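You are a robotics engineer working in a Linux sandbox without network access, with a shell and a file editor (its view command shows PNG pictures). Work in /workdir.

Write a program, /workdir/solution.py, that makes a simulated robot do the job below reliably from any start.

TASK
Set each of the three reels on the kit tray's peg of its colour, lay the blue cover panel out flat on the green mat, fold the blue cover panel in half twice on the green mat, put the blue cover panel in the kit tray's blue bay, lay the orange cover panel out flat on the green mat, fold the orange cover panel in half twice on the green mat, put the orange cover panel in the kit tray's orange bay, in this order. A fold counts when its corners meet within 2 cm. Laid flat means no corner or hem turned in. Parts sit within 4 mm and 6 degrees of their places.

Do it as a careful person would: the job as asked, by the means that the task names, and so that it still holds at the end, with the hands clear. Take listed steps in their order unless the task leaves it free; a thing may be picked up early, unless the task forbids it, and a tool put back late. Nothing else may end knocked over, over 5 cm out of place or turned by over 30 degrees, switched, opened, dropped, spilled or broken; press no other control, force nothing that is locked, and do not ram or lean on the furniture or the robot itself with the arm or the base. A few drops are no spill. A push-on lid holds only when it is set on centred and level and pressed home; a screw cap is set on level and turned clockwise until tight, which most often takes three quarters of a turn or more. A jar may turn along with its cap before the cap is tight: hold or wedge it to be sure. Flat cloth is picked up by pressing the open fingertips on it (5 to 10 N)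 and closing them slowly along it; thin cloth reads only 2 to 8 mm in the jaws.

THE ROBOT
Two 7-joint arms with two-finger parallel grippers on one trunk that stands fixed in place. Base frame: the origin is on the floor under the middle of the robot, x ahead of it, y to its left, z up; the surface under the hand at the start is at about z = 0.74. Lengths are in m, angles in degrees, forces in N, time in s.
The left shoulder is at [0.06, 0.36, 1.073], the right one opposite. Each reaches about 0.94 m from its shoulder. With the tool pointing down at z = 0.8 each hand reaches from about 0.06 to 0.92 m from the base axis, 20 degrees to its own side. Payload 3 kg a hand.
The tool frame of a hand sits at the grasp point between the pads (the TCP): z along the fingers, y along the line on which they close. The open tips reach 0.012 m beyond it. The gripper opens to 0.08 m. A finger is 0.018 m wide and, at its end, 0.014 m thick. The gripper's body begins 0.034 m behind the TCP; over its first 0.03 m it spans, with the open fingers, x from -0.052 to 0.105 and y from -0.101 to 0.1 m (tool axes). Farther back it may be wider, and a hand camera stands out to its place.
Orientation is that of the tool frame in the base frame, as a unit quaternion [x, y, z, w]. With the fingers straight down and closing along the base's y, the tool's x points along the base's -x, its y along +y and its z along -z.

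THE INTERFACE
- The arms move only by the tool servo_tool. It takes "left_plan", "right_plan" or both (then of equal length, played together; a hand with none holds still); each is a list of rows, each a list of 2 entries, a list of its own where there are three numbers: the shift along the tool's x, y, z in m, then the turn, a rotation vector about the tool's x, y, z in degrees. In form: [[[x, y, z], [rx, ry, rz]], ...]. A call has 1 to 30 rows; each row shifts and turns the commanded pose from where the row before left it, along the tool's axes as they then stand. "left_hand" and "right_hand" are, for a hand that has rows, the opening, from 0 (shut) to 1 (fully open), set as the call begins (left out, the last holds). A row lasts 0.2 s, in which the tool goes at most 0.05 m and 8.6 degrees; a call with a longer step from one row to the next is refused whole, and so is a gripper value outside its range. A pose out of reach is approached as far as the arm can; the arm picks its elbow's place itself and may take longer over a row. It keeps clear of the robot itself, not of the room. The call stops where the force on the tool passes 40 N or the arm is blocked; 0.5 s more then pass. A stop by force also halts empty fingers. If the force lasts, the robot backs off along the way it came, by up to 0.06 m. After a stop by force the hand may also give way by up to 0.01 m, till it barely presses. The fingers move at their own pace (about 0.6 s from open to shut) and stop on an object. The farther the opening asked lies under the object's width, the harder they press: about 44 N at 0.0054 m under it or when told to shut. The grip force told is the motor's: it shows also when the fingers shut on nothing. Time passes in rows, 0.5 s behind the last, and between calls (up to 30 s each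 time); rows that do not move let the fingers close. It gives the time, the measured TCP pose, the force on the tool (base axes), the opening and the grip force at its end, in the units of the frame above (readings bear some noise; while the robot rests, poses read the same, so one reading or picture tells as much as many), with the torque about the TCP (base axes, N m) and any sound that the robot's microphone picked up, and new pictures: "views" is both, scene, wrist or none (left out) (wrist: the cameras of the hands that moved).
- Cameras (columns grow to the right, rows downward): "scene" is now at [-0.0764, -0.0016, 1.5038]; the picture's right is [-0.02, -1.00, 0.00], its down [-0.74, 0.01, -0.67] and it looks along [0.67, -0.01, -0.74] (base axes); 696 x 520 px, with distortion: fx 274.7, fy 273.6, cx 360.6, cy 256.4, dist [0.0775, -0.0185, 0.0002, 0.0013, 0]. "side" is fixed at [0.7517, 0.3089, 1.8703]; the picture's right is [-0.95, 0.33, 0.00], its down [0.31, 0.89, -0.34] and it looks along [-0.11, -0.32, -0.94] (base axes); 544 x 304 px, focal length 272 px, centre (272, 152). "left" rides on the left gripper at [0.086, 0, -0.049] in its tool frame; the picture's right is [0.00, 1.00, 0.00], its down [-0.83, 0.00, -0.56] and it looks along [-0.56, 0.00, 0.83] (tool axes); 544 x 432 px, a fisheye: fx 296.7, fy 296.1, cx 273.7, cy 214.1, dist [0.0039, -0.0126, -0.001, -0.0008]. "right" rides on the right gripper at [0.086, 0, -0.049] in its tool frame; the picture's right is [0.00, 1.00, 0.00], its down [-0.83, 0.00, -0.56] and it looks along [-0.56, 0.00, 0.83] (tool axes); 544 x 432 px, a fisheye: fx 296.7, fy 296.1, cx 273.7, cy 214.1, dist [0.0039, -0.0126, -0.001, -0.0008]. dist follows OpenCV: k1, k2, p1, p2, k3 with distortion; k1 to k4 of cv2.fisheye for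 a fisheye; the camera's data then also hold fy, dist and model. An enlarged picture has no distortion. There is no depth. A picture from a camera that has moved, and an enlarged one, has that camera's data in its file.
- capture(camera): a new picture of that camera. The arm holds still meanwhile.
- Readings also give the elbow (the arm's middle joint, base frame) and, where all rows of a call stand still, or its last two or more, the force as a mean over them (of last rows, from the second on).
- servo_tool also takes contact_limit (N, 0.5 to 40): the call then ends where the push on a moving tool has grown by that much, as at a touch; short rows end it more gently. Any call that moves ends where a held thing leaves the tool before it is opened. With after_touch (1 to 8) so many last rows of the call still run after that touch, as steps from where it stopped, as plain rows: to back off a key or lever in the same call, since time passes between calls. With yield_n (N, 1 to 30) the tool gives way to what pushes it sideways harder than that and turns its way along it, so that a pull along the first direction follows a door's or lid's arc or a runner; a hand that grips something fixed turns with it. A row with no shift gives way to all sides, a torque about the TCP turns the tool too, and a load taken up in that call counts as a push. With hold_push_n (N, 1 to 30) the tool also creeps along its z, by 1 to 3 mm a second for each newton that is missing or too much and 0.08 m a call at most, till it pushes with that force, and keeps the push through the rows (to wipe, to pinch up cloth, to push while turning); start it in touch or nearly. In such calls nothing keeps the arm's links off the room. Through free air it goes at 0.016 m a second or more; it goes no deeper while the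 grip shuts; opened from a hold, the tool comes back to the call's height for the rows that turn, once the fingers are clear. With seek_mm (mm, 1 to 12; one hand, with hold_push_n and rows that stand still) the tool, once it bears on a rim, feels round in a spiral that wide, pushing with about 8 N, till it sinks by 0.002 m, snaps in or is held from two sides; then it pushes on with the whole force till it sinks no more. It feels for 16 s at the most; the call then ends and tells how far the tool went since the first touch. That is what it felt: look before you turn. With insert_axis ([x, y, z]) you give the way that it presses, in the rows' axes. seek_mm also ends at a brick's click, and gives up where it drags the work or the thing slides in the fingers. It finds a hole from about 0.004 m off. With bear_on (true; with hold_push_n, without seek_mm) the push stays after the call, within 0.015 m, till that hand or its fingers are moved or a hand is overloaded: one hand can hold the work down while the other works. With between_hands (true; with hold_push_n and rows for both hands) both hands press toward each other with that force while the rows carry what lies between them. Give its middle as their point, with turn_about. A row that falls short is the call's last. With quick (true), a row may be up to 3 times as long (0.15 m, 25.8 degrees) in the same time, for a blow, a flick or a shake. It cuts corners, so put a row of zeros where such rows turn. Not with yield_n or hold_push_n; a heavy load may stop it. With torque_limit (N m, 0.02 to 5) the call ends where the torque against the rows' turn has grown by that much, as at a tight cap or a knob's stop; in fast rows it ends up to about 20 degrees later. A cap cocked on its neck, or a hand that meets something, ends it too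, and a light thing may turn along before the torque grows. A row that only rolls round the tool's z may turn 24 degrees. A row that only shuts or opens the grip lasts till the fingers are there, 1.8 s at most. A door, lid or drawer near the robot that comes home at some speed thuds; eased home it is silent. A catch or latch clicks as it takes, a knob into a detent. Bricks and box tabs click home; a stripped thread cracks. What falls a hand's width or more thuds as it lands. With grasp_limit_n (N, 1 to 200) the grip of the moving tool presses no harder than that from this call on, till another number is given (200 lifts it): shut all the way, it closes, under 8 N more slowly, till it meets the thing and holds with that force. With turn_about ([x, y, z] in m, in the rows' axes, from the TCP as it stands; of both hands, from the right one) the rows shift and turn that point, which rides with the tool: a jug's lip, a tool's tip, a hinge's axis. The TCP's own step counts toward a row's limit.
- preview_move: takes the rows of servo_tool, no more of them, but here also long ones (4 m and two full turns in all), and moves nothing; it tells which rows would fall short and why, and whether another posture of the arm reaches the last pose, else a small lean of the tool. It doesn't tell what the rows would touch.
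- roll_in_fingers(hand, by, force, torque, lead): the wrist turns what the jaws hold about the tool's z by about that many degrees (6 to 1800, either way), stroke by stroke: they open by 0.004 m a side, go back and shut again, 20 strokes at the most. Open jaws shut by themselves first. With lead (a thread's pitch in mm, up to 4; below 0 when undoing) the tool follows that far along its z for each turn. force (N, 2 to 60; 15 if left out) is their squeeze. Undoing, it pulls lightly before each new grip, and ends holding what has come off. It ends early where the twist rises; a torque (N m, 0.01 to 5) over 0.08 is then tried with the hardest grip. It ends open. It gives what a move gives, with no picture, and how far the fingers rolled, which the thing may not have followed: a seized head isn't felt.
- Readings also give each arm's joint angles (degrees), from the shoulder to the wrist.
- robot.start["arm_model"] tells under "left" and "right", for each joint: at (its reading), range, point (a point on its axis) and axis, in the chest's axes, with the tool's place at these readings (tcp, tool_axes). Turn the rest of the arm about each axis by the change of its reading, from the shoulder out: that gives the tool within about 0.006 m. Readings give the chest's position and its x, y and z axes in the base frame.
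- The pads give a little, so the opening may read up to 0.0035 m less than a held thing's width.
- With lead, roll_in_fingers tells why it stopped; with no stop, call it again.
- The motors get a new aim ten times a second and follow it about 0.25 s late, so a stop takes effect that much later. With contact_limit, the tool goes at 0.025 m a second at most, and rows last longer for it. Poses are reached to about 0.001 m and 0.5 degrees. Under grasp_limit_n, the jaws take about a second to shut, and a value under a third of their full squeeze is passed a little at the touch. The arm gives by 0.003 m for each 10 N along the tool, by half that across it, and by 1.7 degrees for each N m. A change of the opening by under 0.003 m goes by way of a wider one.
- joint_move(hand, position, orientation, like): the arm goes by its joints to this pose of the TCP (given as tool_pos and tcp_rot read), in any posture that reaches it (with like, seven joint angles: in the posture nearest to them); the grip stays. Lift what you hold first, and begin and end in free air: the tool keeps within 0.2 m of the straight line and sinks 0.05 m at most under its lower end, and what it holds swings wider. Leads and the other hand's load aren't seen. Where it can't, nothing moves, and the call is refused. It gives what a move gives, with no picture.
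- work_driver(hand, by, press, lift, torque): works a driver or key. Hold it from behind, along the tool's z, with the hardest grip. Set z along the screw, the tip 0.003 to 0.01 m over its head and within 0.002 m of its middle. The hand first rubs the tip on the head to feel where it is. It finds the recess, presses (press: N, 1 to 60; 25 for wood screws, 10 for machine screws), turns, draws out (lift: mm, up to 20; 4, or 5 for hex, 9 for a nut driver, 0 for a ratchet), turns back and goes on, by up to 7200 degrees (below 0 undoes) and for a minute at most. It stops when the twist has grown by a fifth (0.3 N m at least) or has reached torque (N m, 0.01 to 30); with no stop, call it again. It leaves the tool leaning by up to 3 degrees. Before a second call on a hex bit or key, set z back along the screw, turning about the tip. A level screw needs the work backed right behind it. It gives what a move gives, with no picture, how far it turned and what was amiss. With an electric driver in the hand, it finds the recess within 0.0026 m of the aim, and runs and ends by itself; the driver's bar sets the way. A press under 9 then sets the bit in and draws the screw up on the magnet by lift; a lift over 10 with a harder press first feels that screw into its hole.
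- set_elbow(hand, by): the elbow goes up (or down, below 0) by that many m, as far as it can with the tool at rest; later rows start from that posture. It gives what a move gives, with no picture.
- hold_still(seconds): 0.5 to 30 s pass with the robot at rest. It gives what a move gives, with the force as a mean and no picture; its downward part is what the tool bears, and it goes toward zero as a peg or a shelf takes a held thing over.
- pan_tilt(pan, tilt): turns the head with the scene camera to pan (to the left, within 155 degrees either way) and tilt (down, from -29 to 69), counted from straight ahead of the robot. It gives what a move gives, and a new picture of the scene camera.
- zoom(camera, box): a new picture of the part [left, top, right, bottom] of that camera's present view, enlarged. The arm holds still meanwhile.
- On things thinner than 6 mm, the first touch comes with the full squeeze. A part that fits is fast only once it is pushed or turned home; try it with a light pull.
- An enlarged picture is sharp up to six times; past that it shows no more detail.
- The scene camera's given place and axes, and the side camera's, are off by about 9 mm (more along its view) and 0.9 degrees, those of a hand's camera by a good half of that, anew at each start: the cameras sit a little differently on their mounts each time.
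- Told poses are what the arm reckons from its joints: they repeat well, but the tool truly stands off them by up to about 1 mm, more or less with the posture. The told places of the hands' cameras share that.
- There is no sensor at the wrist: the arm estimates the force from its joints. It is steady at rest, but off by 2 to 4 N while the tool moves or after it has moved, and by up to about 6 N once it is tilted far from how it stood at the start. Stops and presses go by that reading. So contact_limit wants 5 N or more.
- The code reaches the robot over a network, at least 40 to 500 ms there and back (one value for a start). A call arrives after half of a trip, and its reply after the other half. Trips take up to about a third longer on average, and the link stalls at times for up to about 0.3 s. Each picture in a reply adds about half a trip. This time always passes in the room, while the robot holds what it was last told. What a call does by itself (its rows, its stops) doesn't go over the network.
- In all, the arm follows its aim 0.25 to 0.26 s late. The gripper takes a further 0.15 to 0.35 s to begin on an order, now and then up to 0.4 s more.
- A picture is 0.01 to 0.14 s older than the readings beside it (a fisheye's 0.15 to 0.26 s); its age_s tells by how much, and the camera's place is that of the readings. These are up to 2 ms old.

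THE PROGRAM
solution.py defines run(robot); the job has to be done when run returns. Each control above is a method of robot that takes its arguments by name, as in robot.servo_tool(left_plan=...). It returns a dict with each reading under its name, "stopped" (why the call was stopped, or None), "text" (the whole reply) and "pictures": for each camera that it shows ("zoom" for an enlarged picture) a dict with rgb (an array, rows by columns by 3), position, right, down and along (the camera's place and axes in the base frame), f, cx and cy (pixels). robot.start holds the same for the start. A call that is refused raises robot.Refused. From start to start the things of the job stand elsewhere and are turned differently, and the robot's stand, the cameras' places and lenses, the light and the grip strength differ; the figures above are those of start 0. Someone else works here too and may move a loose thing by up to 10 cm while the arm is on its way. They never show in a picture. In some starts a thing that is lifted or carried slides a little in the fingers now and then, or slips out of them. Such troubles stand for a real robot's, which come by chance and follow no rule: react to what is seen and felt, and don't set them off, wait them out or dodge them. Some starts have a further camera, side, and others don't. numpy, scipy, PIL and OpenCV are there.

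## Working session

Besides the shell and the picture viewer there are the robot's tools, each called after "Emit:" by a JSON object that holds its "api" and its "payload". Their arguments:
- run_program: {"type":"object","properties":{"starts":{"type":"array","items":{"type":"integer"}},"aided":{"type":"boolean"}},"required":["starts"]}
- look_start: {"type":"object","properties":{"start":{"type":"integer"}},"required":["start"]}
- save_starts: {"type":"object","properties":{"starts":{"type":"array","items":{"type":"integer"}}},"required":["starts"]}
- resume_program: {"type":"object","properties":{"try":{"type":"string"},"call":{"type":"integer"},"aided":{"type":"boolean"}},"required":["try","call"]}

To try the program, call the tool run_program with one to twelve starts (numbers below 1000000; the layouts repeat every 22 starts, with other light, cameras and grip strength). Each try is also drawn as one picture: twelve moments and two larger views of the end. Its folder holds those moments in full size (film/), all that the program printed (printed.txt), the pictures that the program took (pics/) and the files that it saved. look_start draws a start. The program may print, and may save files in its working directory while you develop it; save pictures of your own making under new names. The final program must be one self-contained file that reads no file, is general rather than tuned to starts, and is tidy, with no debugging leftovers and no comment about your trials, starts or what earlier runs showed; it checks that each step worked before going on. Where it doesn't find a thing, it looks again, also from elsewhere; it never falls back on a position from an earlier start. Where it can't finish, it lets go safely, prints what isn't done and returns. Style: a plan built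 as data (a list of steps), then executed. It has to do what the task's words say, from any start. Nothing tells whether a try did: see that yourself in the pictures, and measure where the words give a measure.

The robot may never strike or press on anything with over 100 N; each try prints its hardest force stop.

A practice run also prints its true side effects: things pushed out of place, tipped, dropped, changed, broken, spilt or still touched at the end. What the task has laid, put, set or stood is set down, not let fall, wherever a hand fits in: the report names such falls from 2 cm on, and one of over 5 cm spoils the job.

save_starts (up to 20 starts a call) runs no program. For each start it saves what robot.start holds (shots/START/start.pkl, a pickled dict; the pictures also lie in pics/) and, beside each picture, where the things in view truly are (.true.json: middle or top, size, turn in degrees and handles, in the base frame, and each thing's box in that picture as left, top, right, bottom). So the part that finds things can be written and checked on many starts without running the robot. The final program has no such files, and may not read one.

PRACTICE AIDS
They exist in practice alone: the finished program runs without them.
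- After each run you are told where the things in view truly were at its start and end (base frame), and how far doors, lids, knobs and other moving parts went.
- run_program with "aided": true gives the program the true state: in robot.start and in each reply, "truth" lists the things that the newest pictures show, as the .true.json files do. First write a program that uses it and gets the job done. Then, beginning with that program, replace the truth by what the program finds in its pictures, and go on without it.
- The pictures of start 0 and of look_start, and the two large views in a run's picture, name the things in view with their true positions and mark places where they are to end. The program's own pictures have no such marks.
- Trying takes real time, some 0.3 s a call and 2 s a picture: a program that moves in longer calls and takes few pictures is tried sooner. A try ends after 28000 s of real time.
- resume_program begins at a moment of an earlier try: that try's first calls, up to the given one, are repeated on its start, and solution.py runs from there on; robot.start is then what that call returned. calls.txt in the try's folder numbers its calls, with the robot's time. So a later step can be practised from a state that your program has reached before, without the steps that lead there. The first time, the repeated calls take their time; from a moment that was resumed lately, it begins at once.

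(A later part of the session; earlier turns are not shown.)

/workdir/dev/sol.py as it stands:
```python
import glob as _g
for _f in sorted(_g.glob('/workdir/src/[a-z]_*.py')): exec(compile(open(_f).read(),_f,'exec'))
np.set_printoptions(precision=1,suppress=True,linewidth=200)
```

```bash
cd /workdir; cat src/e_reels.py src/f_tray.py
```

```text
def spot_reels(bench):
    """Looks the table over for the reels that are not on their pegs yet."""
    view = bench.overview()
    bench.reels = {}
    for colour in REELS.keys() - bench.mounted:
        xy = find_reel(view, colour, *bench.table, TABLE_Z + 0.001)
        if xy is not None:
            bench.reels[colour] = xy


def grip_depth(colour):
    return 0.16 * REELS[colour][1]


def take_reel(bench, hand, colour, grip):
    """Hovers, finds the reel anew with the hand's camera and shuts the jaws round its top."""
    arms, (radius, height) = bench.arms, REELS[colour]
    back = -attitude(grip).apply((0, 0, 1))[:2]
    arms.alone(hand, raised(grip, 0.105, 0.08 * back), jaws=0.08)
    xy = find_reel(bench.eyes.camera(hand), colour, grip[:2] - 0.025, grip[:2] + 0.025, bench.floor(grip))
    if xy is None:
        raise Trouble(f'the {colour} reel is no longer where it was')
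    grip = pose(xy, *grip[2:])
    arms.go(hand, raised(grip, 0.032, 0.02 * back))
    if arms.feel(hand, grip):
        raise Trouble(f'the hand met something on its way to the {colour} reel')
    arms.wait([hand], 3, jaws=0, grasp_limit_n=200)
    if abs(arms.width(hand) - 2 * radius) > 0.005:
        raise Trouble(f'the jaws missed the {colour} reel')
    bench.picked[hand] = arms.at(hand)
    return arms.at(hand)


def free_spot(bench, colour, fits):
    """A place for a reel, clear of everything else, near where it is now and within the right hand's easy reach."""
    view = bench.eyes.head(*bench.table)
    chart = Chart(view, *bench.table, MAT_Z, 0.01)
    cloth = cv2.dilate(chart.opened(chart.mask('blue') | chart.mask('orange'), 0.08), chart.disc(0.10))
    things = bench.obstacles(without=colour)[:, :2]
    spots = chart.xy[6:-6, 6:-6][cloth[6:-6, 6:-6] == 0]
    for xy in sorted(spots, key=lambda xy: length(xy - bench.reels[colour]) + 10 * max(0, reach('right', xy) - REACH + 0.02)):
        if (0.4 < reach('right', xy) < reach('right', bench.reels[colour]) - 0.02 and abs(bench.on_mat(xy)) > 0.032
                and bench.tray.gap(xy) > 0 and np.linalg.norm(things - xy, axis=1).min() > 0.07 and fits(xy)):
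            return xy
    raise Trouble('there is no free place on the table')


def fetch_reel(bench, colour):
    """Brings a far reel nearer, with the fingers stretched out toward it."""
    arms, xy, height = bench.arms, bench.reels[colour], REELS[colour][1]
    hand = 'right' if reach('right', xy) < max(0.86, reach('left', xy)) else 'left'
    out = heading(xy - SHOULDER[hand])
    pitch = float(np.interp(reach(hand, xy), [REACH, 0.83, 0.87], [10, 25, 38]))
    things = bench.obstacles(without=colour)
    grip = max((pose(xy, bench.floor(xy) + height - 0.011, out + 180 + aside, pitch) for aside in (0, -12, 12, -24, 24)),
               key=lambda q: min(clearance(q, things), 0.012) - (twist(hand, q) > 150))
    spot = free_spot(bench, colour, lambda to: reach(hand, to) < max(REACH, reach(hand, xy) - 0.01)
                     and clearance(pose(to, *grip[2:]), things) > 0.008)
    grip = take_reel(bench, hand, colour, grip)
    down = pose(spot, grip[2] + bench.floor(spot) - bench.floor(grip), *grip[3:])
    direct = all(np.linalg.norm(things[:, :2] - q[:2], axis=1).min() > 0.06 and clearance(raised(q, 0.012), things) > 0.01
                 for q in np.linspace(grip, down, 12))
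    over = 0.015 if direct else 0.09
    arms.go(hand, raised(grip, over, -0.015 * towards(out)), raised(down, over), raised(down, 0.012), step=0.03)
    arms.feel(hand, raised(down, -0.001))
    bench.let_go([hand])
    bench.reels[colour] = spot


def mount_reel(bench, colour):
    """Takes an upright reel from above and lowers it over its peg."""
    arms, xy, height = bench.arms, bench.reels[colour], REELS[colour][1]
    below = height - grip_depth(colour)
    yaw = wrap(bench.tray.yaw, easy_yaw('right', bench.tray.middle), 180)
    things = bench.obstacles(without=colour)
    grip = max((pose(xy, bench.floor(xy) + below, easy_yaw('right', xy) + turn) for turn in range(-135, 136, 15)),
               key=lambda q: min(clearance(q, things), 0.02) - 1e-5 * abs(q[3] - yaw))
    grip = take_reel(bench, 'right', colour, grip)
    above = lambda gap: pose(bench.tray.peg(colour), PEG_Z + below + gap, yaw)
    arms.go('right', pose(grip, PEG_Z + below + 0.035, grip[3]), above(0.06), step=0.035)
    if not bench.track_tray(bench.eyes.camera('right')):
        raise Trouble('the tray is no longer where it was')
    arms.go('right', above(0.018))
    seated = above(STRIP_Z - PEG_Z - 0.004)
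    for spiral in (6, 10, None):
        arms.feel('right', pose(arms.at('right'), *seated[2:]))
        if arms.at('right')[2] < seated[2] + 0.024:
            break
        if not spiral:
            arms.go('right', above(0.04))
            raise Trouble(f'the {colour} reel does not go over its peg')
        arms.wait(['right'], 3, hold_push_n=8, seek_mm=spiral)
    bench.let_go(['right'], z=0.90)
    view = bench.eyes.camera('right')
    bench.track_tray(view)
    if not reel_shows(view, colour, bench.tray.peg(colour), STRIP_Z + bench.rise(bench.tray)):
        raise Trouble(f'the {colour} reel does not sit on its peg')
    bench.mounted.add(colour)
    del bench.reels[colour]


def set_reel(bench):
    """Sets the nearest of the loose reels on its peg."""
    spot_reels(bench)
    if not bench.reels:
        raise Trouble('no reel is to be seen on the table')
    colour = min(bench.reels, key=lambda c: reach('right', bench.reels[c]))
    while reach('right', bench.reels[colour]) > REACH:
        fetch_reel(bench, colour)
    mount_reel(bench, colour)


class Hold:
    """A hand at an edge of the cloth, steered by the tip of the finger that comes from outside."""

    def __init__(self, edge, inward, yaw, pitch, floor=MAT_Z):
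        self.edge, self.inward, self.yaw, self.pitch, self.floor = edge, inward, yaw, pitch, floor

    def pose(self, along, up, lean=0.0, jaws=0.0, aside=0.0):
        side = np.sign(towards(self.yaw + 90) @ towards(self.inward))
        z = self.floor + up + tip_height(self.pitch) - TIP * math.cos(math.radians(self.pitch))
        q = pose(self.edge + turned((along, aside), self.inward), z, self.yaw, self.pitch, -side * lean)
        q[:3] += attitude(q).apply((0, side * jaws / 2, -TIP))
        return q


class Trail:
    """A way for the right hand to draw a hanging panel along a bay till it lies there."""

    def __init__(self, bench, tray, colour, back, facing, pitch, shift):
        away = tray.yaw + 90 * np.sign(BAY_AT[colour])
        self.out, self.yaw, self.pitch = tray.yaw + back, away + facing, pitch
        self.shift = shift * towards(away)
        end = tray.place((0, BAY_AT[colour])) + self.shift + (HANGING - 0.088) * towards(self.out)
        at = Hold(end, self.out + 180, self.yaw, pitch, BAY_Z + bench.rise(tray)).pose
        self.way = [at(HANGING + 0.03, HANGING + 0.03), at(HANGING, HANGING + 0.008), at(HANGING - 0.04, HANGING - 0.02),
                    at(0.03, 0.04), at(0, 0.008)]
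        self.leave = [at(-0.004, 0.012), at(-0.012, 0.03)]


def best_trail(bench, tray, colour, packet, crease, margin=0.0):
    """The easiest way into a bay for a panel that lies at that place, with its crease facing that way; or None."""
    things = bench.obstacles(tray=tray)
    things = things[things[:, 2] > 0.78]
    best = (np.inf, None)
    for back, (facing, pitch, shift) in itertools.product((0, 180), ((180, 0, 0), (180, 15, 0), (0, 20, 0), (0, 12, 0.012), (0, 0, 0.026))):
        trail = Trail(bench, tray, colour, back, facing, pitch, shift)
        pick = pose(packet + 0.085 * towards(crease), 0, trail.yaw + crease - trail.out, pitch)
        poses = [trail.way[0], *trail.way[-2:], trail.leave[-1]]
        twists = [twist('right', q) for q in (pick, *poses)]
        cost = max(0, max(twists) - 100) / 50 + abs(pitch) / 50 + shift / 0.04 + abs(wrap(crease - trail.out)) / 300
        if (cost < best[0] and max(twists) < 152 and all(0.29 + margin < stretch('right', q) < REACH + 0.012 - margin for q in poses)
                and min(clearance(q, things) for q in poses) > 0.006 and min(clearance(q, things[:24]) for q in poses) > margin):
            best = cost, trail
    return best[1]


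def tray_suits(bench, tray, margin):
    """Whether the tray, standing so, leaves the mat to the panels and the hand room at both bays."""
    return ((np.abs(tray.walls() - bench.mat) - PANEL / 2).max(1).min() > margin
            and all(best_trail(bench, tray, colour, bench.mat - (0.07, 0), -90, margin / 2) for colour in BAY_AT))


def shift_tray(bench, goal):
    """Takes the tray by the wall that leads, lifts that side a little and draws the tray to the goal."""
    arms, start = bench.arms, bench.tray
    turn = wrap(goal.yaw - start.yaw)
    stages = [Tray(start.middle + s * (goal.middle - start.middle), start.yaw + s * turn) for s in np.linspace(0, 1, 7)]
    holds = [((0, side * (TRAY_HALF[1] - 0.0015)), 90 * side) for side in (1, -1)]
    holds += [((side * (TRAY_HALF[0] - 0.0015), y), 90 - 90 * side) for side in (1, -1) for y in (-0.115, 0.115)]
    z = STRIP_Z - 0.003
    way = lambda spot, yaw: [pose(tray.place(spot), z, tray.yaw + yaw) for tray in stages]

    def cost(spot, out, yaw):
        poses = way(spot, yaw)
        tall = [bench.obstacles(tray=tray) for tray in stages]
        cramped = any(reach('right', q) > REACH or reach('right', q) < 0.3 or twist('right', q) > 145
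                      or clearance(q, things[things[:, 2] > 0.78]) < 0.008 for q, things in zip(poses, tall))
        lead = unit(poses[-1][:2] - poses[0][:2] + 1e-6) @ unit(poses[3][:2] - stages[3].middle)
        return 10 * cramped - lead + twist('right', poses[3]) / 1000

    spot, out, yaw = min(((spot, out, out + half) for spot, out in holds for half in (90, -90)), key=lambda hold: cost(*hold))
    arms.alone('right', raised(way(spot, yaw)[0], 0.16), jaws=0.026)
    if bench.track_tray(bench.eyes.camera('right')):
        stages[0] = bench.tray
    poses = way(spot, yaw)
    outside = 0.004 * towards(start.yaw + out)
    arms.go('right', raised(poses[0], 0.025, outside))
    if arms.feel('right', raised(poses[0], 0, outside)):
        raise Trouble("the hand met something at the tray's wall")
    arms.go('right', poses[0], rest=2, jaws=0, grasp_limit_n=200)
    if not 0.0008 < arms.width('right') < 0.007:
        raise Trouble("the jaws missed the tray's wall")
    stopped = arms.glide({'right': [raised(q, 0.007) for q in poses]}, step=0.015, turn=4)
    arms.glide({'right': [pose(arms.at('right'), z, arms.at('right')[3])]}, step=0.005)
    bench.let_go(['right'], jaws=0.016)
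    bench.tray = start if stopped else goal
    bench.overview()


def clear_mat(bench):
    """If the tray is in the way, moves it by as little as will do."""
    bench.overview()
    for _ in range(3):
        if tray_suits(bench, bench.tray, 0.012):
            return
        bench.tray_home = bench.tray_home or bench.tray
        moves = itertools.product(np.arange(-0.1, 0.21, 0.02), np.arange(-0.3, 0.05, 0.01), range(-96, 97, 8))
        goals = sorted((Tray(bench.tray.middle + (x, y), bench.tray.yaw + turn) for x, y, turn in moves), key=bench.tray.apart)
        on_table = lambda tray: np.all((tray.corners() > bench.table[0] + 0.015) & (tray.corners() < bench.table[1]))
        goal = next((tray for tray in goals if on_table(tray) and tray_suits(bench, tray, 0.035)), None)
        if goal:
            shift_tray(bench, goal)
    if not tray_suits(bench, bench.tray, 0.0):
        raise Trouble('the tray is still in the way')


def return_tray(bench):
    if bench.tray_home:
        bench.overview()
        for _ in range(3):
            if bench.tray.apart(bench.tray_home) > 0.025:
                shift_tray(bench, bench.tray_home)
        if bench.tray.apart(bench.tray_home) > 0.045:
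            raise Trouble('the tray is not back in its place')
```

```bash
cd /workdir; cat dev/hook.py dev/var.py dev/num.py dev/y9.py dev/y1.py dev/build.sh dev/tt.sh dev/ta.sh
```

```text
# ---------------- dev hook ----------------
import pickle as _pk, sys as _sys, time as _time
TR={}; LOG=[]; DEV=dict(colour='blue',n=0,t0=_time.time(),bench=None,f=open('trace.txt','w'))
def trace(*a): print(f"[{DEV['n']} t{DEV['bench'].arms.state['time_s']:.0f} w{_time.time()-DEV['t0']:.0f}]",*a,file=DEV['f'],flush=True)
def mm(v): return ','.join(f'{x*1000:.0f}' for x in np.ravel(v))
_call=Arms.call
def _call2(self,control,**k):
    try: r=_call(self,control,**k)
    except Trouble as e: trace('REFUSED',control,k.get('hand'),str(e)[-60:]); raise
    DEV['n']+=1
    if control=='servo_tool': DEV['text']=r.get('text','')
    for t in r.get('truth') or []: TR[t['name']]=t
    if DEV['bench'] and DEV['bench'].mat is not None and 'right_elbow' in r:
        DEV['ew']=min(DEV.get('ew',9),r['right_elbow'][1]-DEV['bench'].mat[1]+0.62); DEV['ez']=min(DEV.get('ez',9),r['right_elbow'][2])
    if control=='joint_move': trace('jm',k['hand'][0],np.round(r[k['hand']+'_joint angles']).astype(int).tolist(),r[k['hand']+'_elbow'],'err',mm(np.array(k['position'])-r[k['hand']+'_tool_pos']))
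    if control=='set_elbow': trace('elbow',k['hand'],f"{k['by']:.2f}",r[k['hand']+'_elbow'])
    who=[f.f_code.co_name for f,_ in __import__('traceback').walk_stack(_sys._getframe())]
    who=[w for w in who if w not in('wrapped','call','play','glide','move','go','wait','_call2','camera','head','above','<lambda>','<genexpr>')][:3]
    if r.get('stopped') and 'feel' not in who: trace('STOP',who[0],r['stopped'][11:80],hands())
    elif 'short' in r.get('text','') : trace('SHORT',who[0],r['text'][max(0,r['text'].index('short')-80):][:200].replace(chr(10),' '))
    if 'hold_push_n' in k and 'slide' in who: trace('slid',hands())
    if control in('capture','zoom'):
        p=dict(list(r['pictures'].values())[0]); f=f"my_{DEV['n']:03d}_{who[0]}.png"; cv2.imwrite(f,p.pop('rgb')[...,::-1]); b=DEV['bench']
        LOG.append(dict(n=DEV['n'],tag=who,file=f,cam=k['camera'],pic=p,truth=r.get('truth'),errors=b.eyes.errors,mat=b.mat,state={k:v for k,v in self.state.items() if k.endswith(('_pos','_rot','_width'))}))
        _pk.dump(LOG,open('log.pkl','wb'))
    return r
Arms.call=_call2
_init=Bench.__init__
def _init2(self,robot): _init(self,robot); DEV['bench']=self
Bench.__init__=_init2
def own(colour):
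    t=TR.get(colour+' cover panel'); return (np.array(t['own_corners']),t) if t else (None,None)
def state(colour,yaw=0):
    C,t=own(colour)
    if C is None: return ''
    b=DEV['bench']; D=np.linalg.norm(C[:,None]-C[None],axis=2); top=f"top{t['top_z']*1000-742:.0f}"
    if D.max()<0.09:
        m=C.mean(0); return f"Q MAX {D.max()*1000:.0f} "+' '.join(mm([*turned(c[:2]-m[:2],-yaw),c[2]-0.742]) for c in C)+' '+top
    if D[0,1]<0.07 and D[2,3]<0.07:
        if colour=='orange': C=C[[2,3,0,1]]
        u=heading(C[2]-C[1]); return f"H near {mm(turned((C[0]-C[1])[:2],-u))} far {mm(turned((C[3]-C[2])[:2],-u))} ang {u:.1f} {top}"
    return f"F open {t['lies_open']} "+' '.join(mm(c-[*b.mat,0.742]) for c in C)+f" {top}"
def after(name,fn,owner=None):
    old=getattr(owner,name) if owner else globals()[name]
    def wrapped(*a,**k):
        try: r=old(*a,**k)
        except Trouble as e: trace(name,'TROUBLE',e,hands()); raise
        fn(r,*a,**k); return r
    setattr(owner,name,wrapped) if owner else globals().__setitem__(name,wrapped)
def sh(s): b=DEV['bench']; return f"@{mm(s.middle-b.mat)} yaw {s.yaw:.1f} size {mm(s.size)} area {s.area/PANEL.prod():.3f}"
def hands(): a=DEV['bench'].arms; return ' '.join(f"{h[0]}:{mm(a.at(h)[:3]-[*DEV['bench'].mat,.742])} y{a.at(h)[3]:.0f} r{reach(h,a.at(h)):.2f} F{a.push(h):.0f} w{a.width(h)*1000:.1f}" for h in HANDS if a.at(h)[2]<0.9)
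after('see_panel',lambda r,b,c,*a,**k: trace('see',c,sh(r),'diag',mm(np.linalg.norm(r.corners[:2]-r.corners[2:],axis=1)),'|',state(c)))
def _above(r,b,c,xy,hint):
    trace('above',c,sh(r),'|',state(c,r.yaw if hint==0 else hint))
after('see_from_above',_above)
after('press',lambda r,*a,**k: trace('press',hands()))
after('pinch',lambda r,*a,**k: trace('pinch',hands()))
def _peeled(r,b,holds,*a):
    for hd in holds: b.eyes.camera(hd)
    trace('peel',hands(),'|',rel(DEV['colour'],list(holds.values())[0].edge,list(holds.values())[0].inward))
def rel(colour,o,yaw):
    C,t=own(colour); return '' if C is None else ' '.join(mm([*turned(c[:2]-o[:2],-yaw),c[2]-.742]) for c in C)
after('peel',_peeled)
after('draw_onto_mat',lambda r,*a: trace('lifted'))
after('best_trail',lambda t,b,tray,c,p,cr,*m: m or t is None or trace(f'trail out{wrap(t.out):.0f} y{wrap(t.yaw):.0f} p{t.pitch} s{length(t.shift)*1000:.0f}'))
after('slide',lambda r,b,s,g,t,*a,**k: trace('slide',r,'to',mm(g-b.mat),f'{t:.0f}'))
after('take_reel',lambda r,b,h,c,g: trace('take',c,hands()))
after('mount_reel',lambda r,b,c: trace('mounted',c))
after('shift_tray',lambda r,b,g: trace('tray',mm(b.tray.middle-b.mat),f'{b.tray.yaw:.0f} goal',mm(g.middle-b.mat),f'{g.yaw:.0f}',TR.get('kit tray')))
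def _done(r,b,name,*a): trace('==',name,r,f"elbow-wall {DEV.pop('ew',0):.2f} elbowz {DEV.pop('ez',0):.2f}")
after('carry_out',_done)

_move=Arms.move
def _move2(self,goals,**k):
    try: _move(self,goals,**k)
    except Trouble as e: trace('MOVE',e,hands(),DEV['text'][:420].replace(chr(10),' '),[(self.state[h+'_joint angles'],self.state[h+'_elbow']) for h in goals]); raise
Arms.move=_move2


VAR = {0.6659: 0, 0.6409: 1, 0.5927: 2, 0.5776: 3, 0.5211: 4, 0.5643: 5, 0.5245: 6, 0.6151: 7, 0.6556: 8, 0.5004: 9, 0.5286: 10, 0.554: 11}
def begin(robot):
    """layout 18 without the reels: calibrated, orange aside"""
    V=VAR.get(robot.start['left_tool_pos'][0],0); bench=Bench(robot); bench.find_mat(); bench.overview(); trace('variant',V)
    bring(bench,see_panel(bench,'orange'),bench.mat+(0.285,0.39),beyond=bench.mat[0]+0.10)
    return V,bench
def corners(bench,colour='blue'): return ' '.join(mm(c-[*bench.mat,0.740]) for c in own(colour)[0])
def tell(*a): trace('>>',*a)


START = {0.4726: 0, 0.5902: 1, 0.4973: 2, 0.604: 3, 0.4666: 4, 0.6206: 5, 0.5028: 6, 0.6357: 7, 0.4763: 8, 0.6134: 9, 0.6061: 10, 0.5906: 11, 0.6506: 12, 0.5061: 13, 0.5463: 14, 0.5122: 15, 0.5319: 16, 0.507: 17, 0.6659: 18, 0.591: 19, 0.5177: 20, 0.5416: 21, 0.5139: 22, 0.4993: 23, 0.6409: 40, 0.5927: 62, 0.5776: 84, 0.5211: 106, 0.5643: 128, 0.5245: 150, 0.6151: 172, 0.6556: 194, 0.5004: 216, 0.5286: 238, 0.554: 260}
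def number(robot): return START.get(robot.start['left_tool_pos'][0],0)
def joints(): a=DEV['bench'].arms; return ' '.join(f"{h[0]}{np.round(a.state[h+'_joint angles']).astype(int).tolist()}".replace(' ','') for h in HANDS)
def shot(bench,hands_,tag):
    for hd in hands_: bench.eyes.camera(hd)
    tell(tag,hands(),'|',rel(DEV['colour'],np.array([bench.table[0,0],bench.mat[1]]),0))
_shut=shut_on
def shut_on(bench,holds,spot,jaws):
    if len(holds)==2: tell('risen',joints())
    _shut(bench,holds,spot,jaws)
    if len(holds)==2: shot(bench,['left'],'shut')
_pinch=pinch
def pinch(bench,touches,*a):
    before=own(DEV['colour'])[0]; _pinch(bench,touches,*a)
    bench.eyes.camera('left'); C,t=own(DEV['colour'])
    tell('gather',' '.join(mm(d[:2]) for d in C-before),'top',mm(t['top_z']-.742))
after('take_hem',lambda r,b,h,o: tell('overhangs',mm(list(o.values()))))


def spread():
    C=own('blue')[0]; return np.linalg.norm(C[:,None]-C[None],axis=2).max()
def scoop(bench,hold,D,F,lean=0.0,stage=0.0045,gap=0.008,thick=0.003):
    arms=bench.arms; w=D+gap
    at=lambda j: hold.pose(D-j,thick-j*math.sin(math.radians(lean)),lean,j)
    arms.alone('right',raised(at(w),0.11),jaws=w); press(arms,{'right':at(w)},w,F); log=[f"F{arms.push('right'):.0f}"]
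    js=np.linspace(w,0,round(w/stage)+1)
    for i,(a,b) in enumerate(zip(js[:-1],js[1:])):
        s=arms.play({'right':[at(a),at(b)]},rest=0,jaws=b,grasp_limit_n=200)
        if s: log.append('!'); sink(arms,{'right':0.002},2)
        if i==len(js)//2: bench.eyes.camera('right'); log.append(f"F{arms.push('right'):.0f}")
    arms.wait(['right'],2,jaws=0); log.append(f"F{arms.push('right'):.0f}"); bench.eyes.camera('right')
    return ' '.join(log)
def hang_and_lay(bench,hold,D,H):
    arms=bench.arms; at=lambda a,u,j=0: hold.pose(D+a-j,u,0,j); w=arms.width('right'); s0=state('blue')[2:]
    arms.go('right',at(0.01,0.03),at(0.5*H,0.85*H),at(0.7*H,H+0.05),step=0.025,rest=2); bench.eyes.camera('scene')
    C=own('blue')[0]; hang=mm(arms.at('right')[2]-C[:,2]); w2=arms.width('right')
    arms.go('right',at(H+0.02,H+0.03),at(H,H+0.008),at(H-0.04,H-0.02),at(0.03,0.04),at(0,0.008),step=0.018,rest=1)
    arms.go('right',at(0,0.008,0.012),jaws=0.012); arms.go('right',at(0,0.010,0.03),jaws=0.03); arms.go('right',at(0,0.04,0.03),step=0.01)
    return f'w {w*1000:.1f} {w2*1000:.1f} held {s0} hang {hang}'
def edge_hold(packet,out):
    edge=packet.edge(packet.middle,packet.yaw+out)
    return Hold(edge,packet.yaw+out+180,wrap(packet.yaw+out+90,easy_yaw('right',edge),180),0)
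def t_scoop(out,D,F,lean=0.0):
    def go(bench):
        hold=edge_hold(bench.cloth,out); log=scoop(bench,hold,D/1000,F,lean)
        return log+' '+hang_and_lay(bench,hold,D/1000,{0:0.145,180:0.145,90:0.175,-90:0.175}[out]-D/1000)
    go.tag=f'scoop out{out} D{D} F{F}'; return go
def t_corner(D,F):
    def go(bench):
        p=bench.cloth; inward=p.yaw+50; hold=Hold(p.corners[0],inward,wrap(inward+90,easy_yaw('right',p.corners[0]),180),0)
        return scoop(bench,hold,D/1000,F)+' '+hang_and_lay(bench,hold,D/1000,0.225-D/1000)
    go.tag=f'corner D{D}'; return go
def t_along(jaws,inset):
    def go(bench):
        arms=bench.arms; p=bench.cloth; edge=p.edge(p.middle,p.yaw+180); xy=edge+inset/1000*towards(p.yaw); yaw=wrap(p.yaw,easy_yaw('right',xy),180)
        q=pose(xy,MAT_Z+TIP+0.003,yaw); arms.alone('right',raised(q,0.11),jaws=jaws/1000); _pinch(bench,{'right':q},jaws/1000); bench.picked.clear(); bench.eyes.camera('right')
        return hang_and_lay(bench,Hold(edge,p.yaw,yaw,0),inset/1000,0.145-inset/1000)
    go.tag=f'along j{jaws} in{inset}'; return go
def t_drag(inset,shift,F):
    def go(bench):
        arms=bench.arms; p=bench.cloth; edge=p.edge(p.middle,p.yaw+180); xy=edge+inset/1000*towards(p.yaw); yaw=wrap(p.yaw,easy_yaw('right',xy),180)
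        q=pose(xy,MAT_Z+TIP+0.003,yaw); arms.alone('right',raised(q,0.11),jaws=0.08); press(arms,{'right':q},0.08,F); bench.eyes.camera('right')
        arms.glide({'right':[raised(arms.at('right'),0,turned(shift,p.yaw)/1000)]},step=0.008,rest=1); bench.eyes.camera('right'); arms.lift(['right'],0.80,step=0.02)
        return f'from {mm(p.middle-bench.mat)}'
    go.tag=f'drag in{inset} by{shift} F{F}'; return go
TRIALS=[t_scoop(180,38,20),t_scoop(180,28,20),t_scoop(180,48,20),t_scoop(180,38,8),t_scoop(0,46,20,3),t_scoop(-90,40,20),t_along(40,8),t_along(55,14),t_corner(45,20),
        t_drag(-1,(-50,0),5),t_scoop(180,20,20),t_drag(8,(0,-50),5)]
def run(robot):
    V,bench=begin(robot)
    try:
        lay_flat(bench,'blue'); fold_once(bench,'blue'); fold_again(bench,'blue')
        for c in range(4):
            trial=TRIALS[(V+5*(c//2))%12]; log=trial(bench)
            bench.cloth=see_from_above(bench,'blue',bench.cloth.middle,0); tell('trial',trial.tag,log,'=>',state('blue')[2:],'at',mm(bench.cloth.middle-bench.mat))
            if spread()>0.03: break
    except Trouble as t: tell('trouble',t)


def run(robot):
    bench=Bench(robot); H=int(abs(robot.start['left_tool_pos'][0])*1e4)+int(abs(robot.start['right_tool_pos'][1])*1e4)
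    for name,action,args in make_plan():
        if action is lay_flat:
            DEV['colour']=args[0]; V=(H+(args[0]=='orange')*3)%4
            TUNE.update(rise=[0,0.008][V%2],end=[0.017,0.022][V//2]); trace('VARIANT',V,TUNE)
        if not carry_out(bench,name,action,args,1 if action in(fold_again,stow) else 2) and 'reel' not in name: break
    bench.arms.park(); bench.eyes.head(*bench.table); trace('END',state('blue'),'|',state('orange'))
#!/bin/bash
# build.sh [extra dev files...]   (none: the final program)
cd /workdir; cat src/[a-z]_*.py "$@" > solution.py; python3 -m py_compile solution.py && python3 -m pyflakes solution.py 2>/dev/null | head; wc -l solution.py
#!/bin/bash
# tt.sh run pattern [width]: trace lines of the layout-18 variants, in variant order
cd /workdir; for s in 18 40 62 84 106 128 150 172 194 216 238 260; do f=runs/${1}_start$s/trace.txt; [ -f $f ] && { echo "== $s $(grep -o 'variant [0-9]*' $f)"; grep -E "$2" $f | sed -E 's/^\[[0-9]+ t[0-9]+ w[0-9]+\] (>> )?//' | cut -c1-${3:-170}; }; done
#!/bin/bash
# ta.sh run pattern [width]: trace lines of all starts of a run
cd /workdir; for f in $(ls -v runs/${1}_start*/trace.txt); do echo "== $(dirname $f | sed 's/.*start//')"; grep -E "$2" $f | sed -E 's/^\[[0-9]+ t[0-9]+ w[0-9]+\] (>> )?//; s/ y-?[0-9]+ r0/ r0/g; s/above (blue|orange) @[^|]*\|//' | cut -c1-${3:-170}; done
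```

```bash
cd /workdir; dev/tt.sh 072 'trial|above' 260 | grep -v '^above' | head -60; cat dev/t11.py; cat dev/mock.py | head -60
```

```text
== 18 variant 0
trial scoop out180 D38 F20 F17 F17 ! F6 w 3.0 2.7 held MAX 9 3,4,2 -4,-1,3 3,-1,1 -2,-1,1 top45 hang 97,72,122,93 => MAX 25 11,-2,0 1,-5,2 -14,2,1 2,5,2 top33 at 9,42
trial scoop out180 D38 F20 F16 F21 F19 w 2.7 2.7 held MAX 30 13,-0,1 5,-7,3 -17,3,1 -0,5,3 top44 hang 97,79,102,88 => MAX 28 8,2,1 6,-16,3 -9,8,1 -5,8,3 top36 at 16,46
trial scoop out-90 D40 F20 F19 F16 F15 w 2.4 2.4 held MAX 15 9,-0,1 -2,-8,2 -5,5,1 -1,4,2 top28 hang 152,131,183,159 => MAX 25 8,10,2 -6,-11,2 -12,-5,0 8,8,1 top39 at -0,53
trial scoop out-90 D40 F20 F19 F16 F18 w 2.7 2.7 held MAX 32 8,12,2 -5,-17,2 -11,-5,0 9,9,1 top31 hang 152,119,138,150 => MAX 33 9,10,2 -7,-18,3 -10,-4,0 9,11,2 top40 at -3,58
== 40 variant 1
trial scoop out180 D28 F20 F18 F18 F3 w 2.2 2.2 held MAX 20 12,-1,0 -8,1,1 -4,5,0 -1,-3,1 top42 hang 122,99,156,147 => MAX 38 6,14,0 -15,16,1 6,-14,0 3,-17,1 top23 at 1,25
== 62 variant 2
trial scoop out180 D48 F20 F16 F19 F19 w 9.9 2.7 held MAX 13 7,5,1 -3,-1,3 1,-2,0 -4,-2,1 top37 hang 97,79,130,119 => MAX 24 -3,8,2 -11,-10,3 10,1,0 3,1,2 top34 at 16,47
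trial scoop out180 D48 F20 F18 F18 ! F6 w 3.0 3.0 held MAX 22 -2,8,2 -4,-14,3 6,5,0 2,2,2 top48 hang 88,68,114,105 => MAX 34 -9,21,0 -10,-8,3 10,-7,0 8,-6,2 top46 at 25,50
== 84 variant 3
trial scoop out180 D38 F8 F8 F8 F10 w 11.1 10.8 held MAX 10 4,2,1 -2,-5,6 2,1,0 -3,0,1 top37 hang 116,97,131,124 => MAX 11 3,2,1 -5,-4,6 2,0,0 -2,2,1 top21 at 3,46
trial scoop out180 D38 F8 F8 F8 F9 w 9.9 9.3 held MAX 12 4,4,1 -4,-3,6 2,-1,0 -2,1,1 top39 hang 118,102,128,124 => MAX 16 1,7,1 -9,1,7 4,-6,0 4,-1,1 top22 at 10,48
trial corner D45 F21 F17 F20 w 8.7 2.7 held MAX 17 1,6,1 -8,3,7 3,-8,0 3,-2,1 top30 hang 186,176,186,178 => MAX 20 9,2,0 -9,6,5 -2,0,0 4,-8,0 top29 at 20,37
trial corner D45 F19 F19 ! F11 w 2.7 2.7 held MAX 16 8,0,0 -6,6,5 -4,1,0 2,-7,0 top31 hang 179,169,180,179 => MAX 24 13,-6,0 -3,5,5 -9,5,0 -0,-4,0 top34 at 24,32
== 106 variant 4
trial scoop out0 D46 F20 F20 ! F4 ! F2 w 3.2 3.2 held MAX 19 7,-8,15 -2,0,23 -0,3,4 -4,5,11 top41 hang -3,-10,8,-1 => MAX 23 13,-6,0 -1,1,8 -9,2,0 -4,2,0 top27 at 3,40
trial scoop out0 D46 F20 F18 F16 F11 w 6.5 3.6 held MAX 25 9,-6,24 -4,1,31 -5,4,6 0,1,14 top44 hang -10,-15,11,-5 => MAX 26 15,-4,0 1,0,4 -11,1,0 -4,2,0 top30 at -3,42
trial drag in-1 by(-50, 0) F5 from -3,42 => MAX 27 16,-5,0 -2,2,4 -10,0,0 -3,1,0 top28 at -4,42
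trial drag in-1 by(-50, 0) F5 from -4,42 => MAX 27 17,-5,0 -3,3,4 -10,0,0 -3,1,0 top27 at -5,41
== 128 variant 5
trial scoop out-90 D40 F20 F20 F21 F22 w 7.0 3.9 held MAX 29 16,1,0 -8,-7,13 1,2,0 -8,5,2 top46 hang 160,148,188,169 => MAX 84 39,1,0 2,-7,15 -44,-7,0 4,14,9 top31 at 3,43
== 150 variant 6
trial along j40 in8 w 7.0 2.0 held MAX 27 15,2,0 -8,-11,7 2,3,0 -10,5,1 top37 hang 196,116,160,196 => MAX 53 6,25,0 10,-23,22 -4,-1,2 -12,-0,0 top62 at 20,58
== 172 variant 7
== 194 variant 8
trial corner D45 F21 F23 ! F8 w 2.2 2.2 held MAX 21 12,1,2 -5,-3,2 1,-1,0 -8,2,1 top21 hang 197,179,196,196 => MAX 61 20,-12,7 15,-8,8 -25,28,0 -9,-8,0 top37 at -11,42
== 216 variant 9
trial drag in-1 by(-50, 0) F5 from 9,44 => MAX 36 19,-7,1 -17,-7,6 4,6,0 -7,8,3 top26 at 6,37
== 238 variant 10
trial scoop out180 D20 F20 F18 F19 ! F6 w 0.0 0.0 held MAX 13 6,1,0 -5,-2,5 2,1,0 -2,1,1 top31 hang 186,181,186,185 => MAX 14 7,1,0 -6,-2,5 1,1,0 -3,1,1 top23 at 6,45
== 260 variant 11
trial drag in8 by(0, -50) F5 from 8,42 => MAX 38 9,-3,1 -1,-21,2 -6,17,0 -2,6,1 top37 at 5,21
exec(open('/workdir/dev/ik.py').read().split("if __name__")[0])
import time
class R: start=S
a=Arms(R)
def sh(tag,hand,q):
    t=time.time(); j=a.posture(hand,q); p,Rm,P,A=fk(hand,j); e=length(p-q[:3])*1000; r=length((attitude(q).inv()*Rotation.from_matrix(Rm)).as_rotvec(degrees=True))
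    print(f"{tag:8s}{hand[0]} {np.round(j).astype(int).tolist()} sw{swivel(hand,P):.0f} elbow {np.round(P[3],2).tolist()}",f'ERR {e:.0f} {r:.0f}' if e>1.5 or r>0.7 else '',f'{time.time()-t:.2f}s' if time.time()-t>0.3 else '')
for mx,my in ((0.44,0.065),(0.44,-0.135),(0.49,0.015),(0.59,0.015)):
    a.middle=my; print('mat',mx,my); handy=np.clip(-0.02,my-0.10,my+0.10); rim=mx-0.19
    sh('pinch','left',pose((mx-0.122,my),0.756,180,8)); sh('pinch','right',pose((mx+0.122,my),0.756,180,-8))
    sh('high','left',pose((rim+0.005,handy+0.115),0.92,180,8)); sh('laid','left',pose((rim+0.005,handy-0.085),0.765,180,8))
    for hand,y in (('right',handy-0.067),('left',handy+0.064)):
        hold=Hold(np.array([rim,y]),0,-90*SIDE[hand],-13,TABLE_Z)
        sh('hem',hand,hold.pose(-0.025,-0.019,22,0.08)); sh('mid',hand,hold.pose(0.12,0.126,0)); sh('end',hand,hold.pose(0.235,0.01,-18))
    sh('scoop','right',pose((rim+0.14,handy),0.757,90)); sh('scoop','right',pose((rim+0.14,handy),0.757,-90))
    sh('slide','right',pose((mx,my-0.15),0.757,90))
    sh('park','left',pose((0.48,my+0.55),1.15,-45)); sh('park','right',pose((0.53,my-0.32),1.17,70))
# dry run of the cloth steps with ideal kinematics, for all layouts
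import sys,pickle,time; sys.path.insert(0,'dev')
exec(open('dev/sol.py').read()); from tab import tr
class R:
    class Refused(Exception): pass
    def __init__(s,st): s.start=st; s.s={k:v for k,v in st.items() if k!='pictures'}; s.log=[]; s.calls=0; s.rows=0
    def servo_tool(s,**k):
        s.calls+=1; s.rows+=max(len(k.get(h+'_plan',[])) for h in HANDS)
        for h in HANDS:
            p=np.array(s.s[h+'_tool_pos']); q=Rotation.from_quat(s.s[h+'_tcp_rot']); m=3 if k.get('quick') else 1
            for d,r in k.get(h+'_plan',[]):
                assert length(d)<=0.05*m and length(r)<=8.6*m,(d,r)
                p=p+q.apply(d); q=q*Rotation.from_rotvec(r,degrees=True)
                yaw=heading(q.as_matrix()[:2,1])-90
                s.log.append((h,reach(h,p-q.apply((0,0,.19))),abs(wrap(yaw-easy_yaw(h,p))),p[2]))
            s.s[h+'_tool_pos']=p; s.s[h+'_tcp_rot']=q.as_quat()
            if h+'_hand' in k: s.s[h+'_gripper_width']=max(0.002,k[h+'_hand']*.08)
            s.s[h+'_ft_force']=[0,0,6]
        return dict(s.s,stopped=None)
    def set_elbow(s,**k): return dict(s.s,stopped=None)
    def take(s):
        o=' '.join(f"{h[0]}{min(l[1] for l in L):.2f}-{max(l[1] for l in L):.2f}/{max(l[2] for l in L):.0f}" for h in HANDS for L in [[l for l in s.log if l[0]==h and l[3]<1.0]] if L); s.log=[]; return o
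def rect(c,size,yaw=0):
    C=c+turned(np.array(size)/2*SQUARE,yaw); return Sheet(np.concatenate([np.linspace(a,b,200,endpoint=False) for a,b in zip(C,np.roll(C,-1,0))]))
for n in map(int,sys.argv[1:]) if sys.argv[1:] else range(22):
    d=tr(n); r=R(pickle.load(open(f'shots/{n}/start.pkl','rb'))); b=Bench(r); b.mat=np.array(d['green mat']['top'][:2]); b.table=b.mat+TABLE_FROM_MAT; b.arms.middle=b.mat[1]
    c=np.array(d['kit tray']['centre'][:2]); o=np.array(d["kit tray's orange bay"]['top'][:2]); b.tray=home=Tray(c,heading(o-c)-90); b.mounted=set(REELS)
    b.overview=lambda: b.arms.park(); b.eyes.camera=lambda h: None; b.track_tray=lambda v: False
    t0=time.time(); clear_mat(b); out=f"{n} mat {b.mat*100} tray {(b.tray.middle-home.middle)*100} {b.tray.yaw-home.yaw:.0f} {r.take()} {time.time()-t0:.1f}s"
    SIZES=[]
    see_panel=lambda b,*a,**k: rect(b.mat,PANEL)
    def see_from_above(b,c,xy,hint): b.arms.park(['left']); return rect(xy,SIZES.pop(0))
    for colour in BAY_AT:
        SIZES[:]=[(.292,.172),(.145,.172),(.145,.172),(.145,.172)]
        fold_once(b,colour); a=r.take(); fold_again(b,colour); f=r.take()
        t=best_trail(b,b.tray,colour,b.cloth.middle,-90)
        stow(b,colour)
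        if colour=='blue': out+=f' | F1 {a} | F2 {f}'
        out+=f' | out{wrap(t.out):.0f} y{wrap(t.yaw):.0f} p{t.pitch} s{length(t.shift)*1000:.0f} {r.take()}'
    lift_onto_mat(b,rect(b.mat+(0,.385),PANEL)); print(out,'| L',r.take(),flush=True)
```

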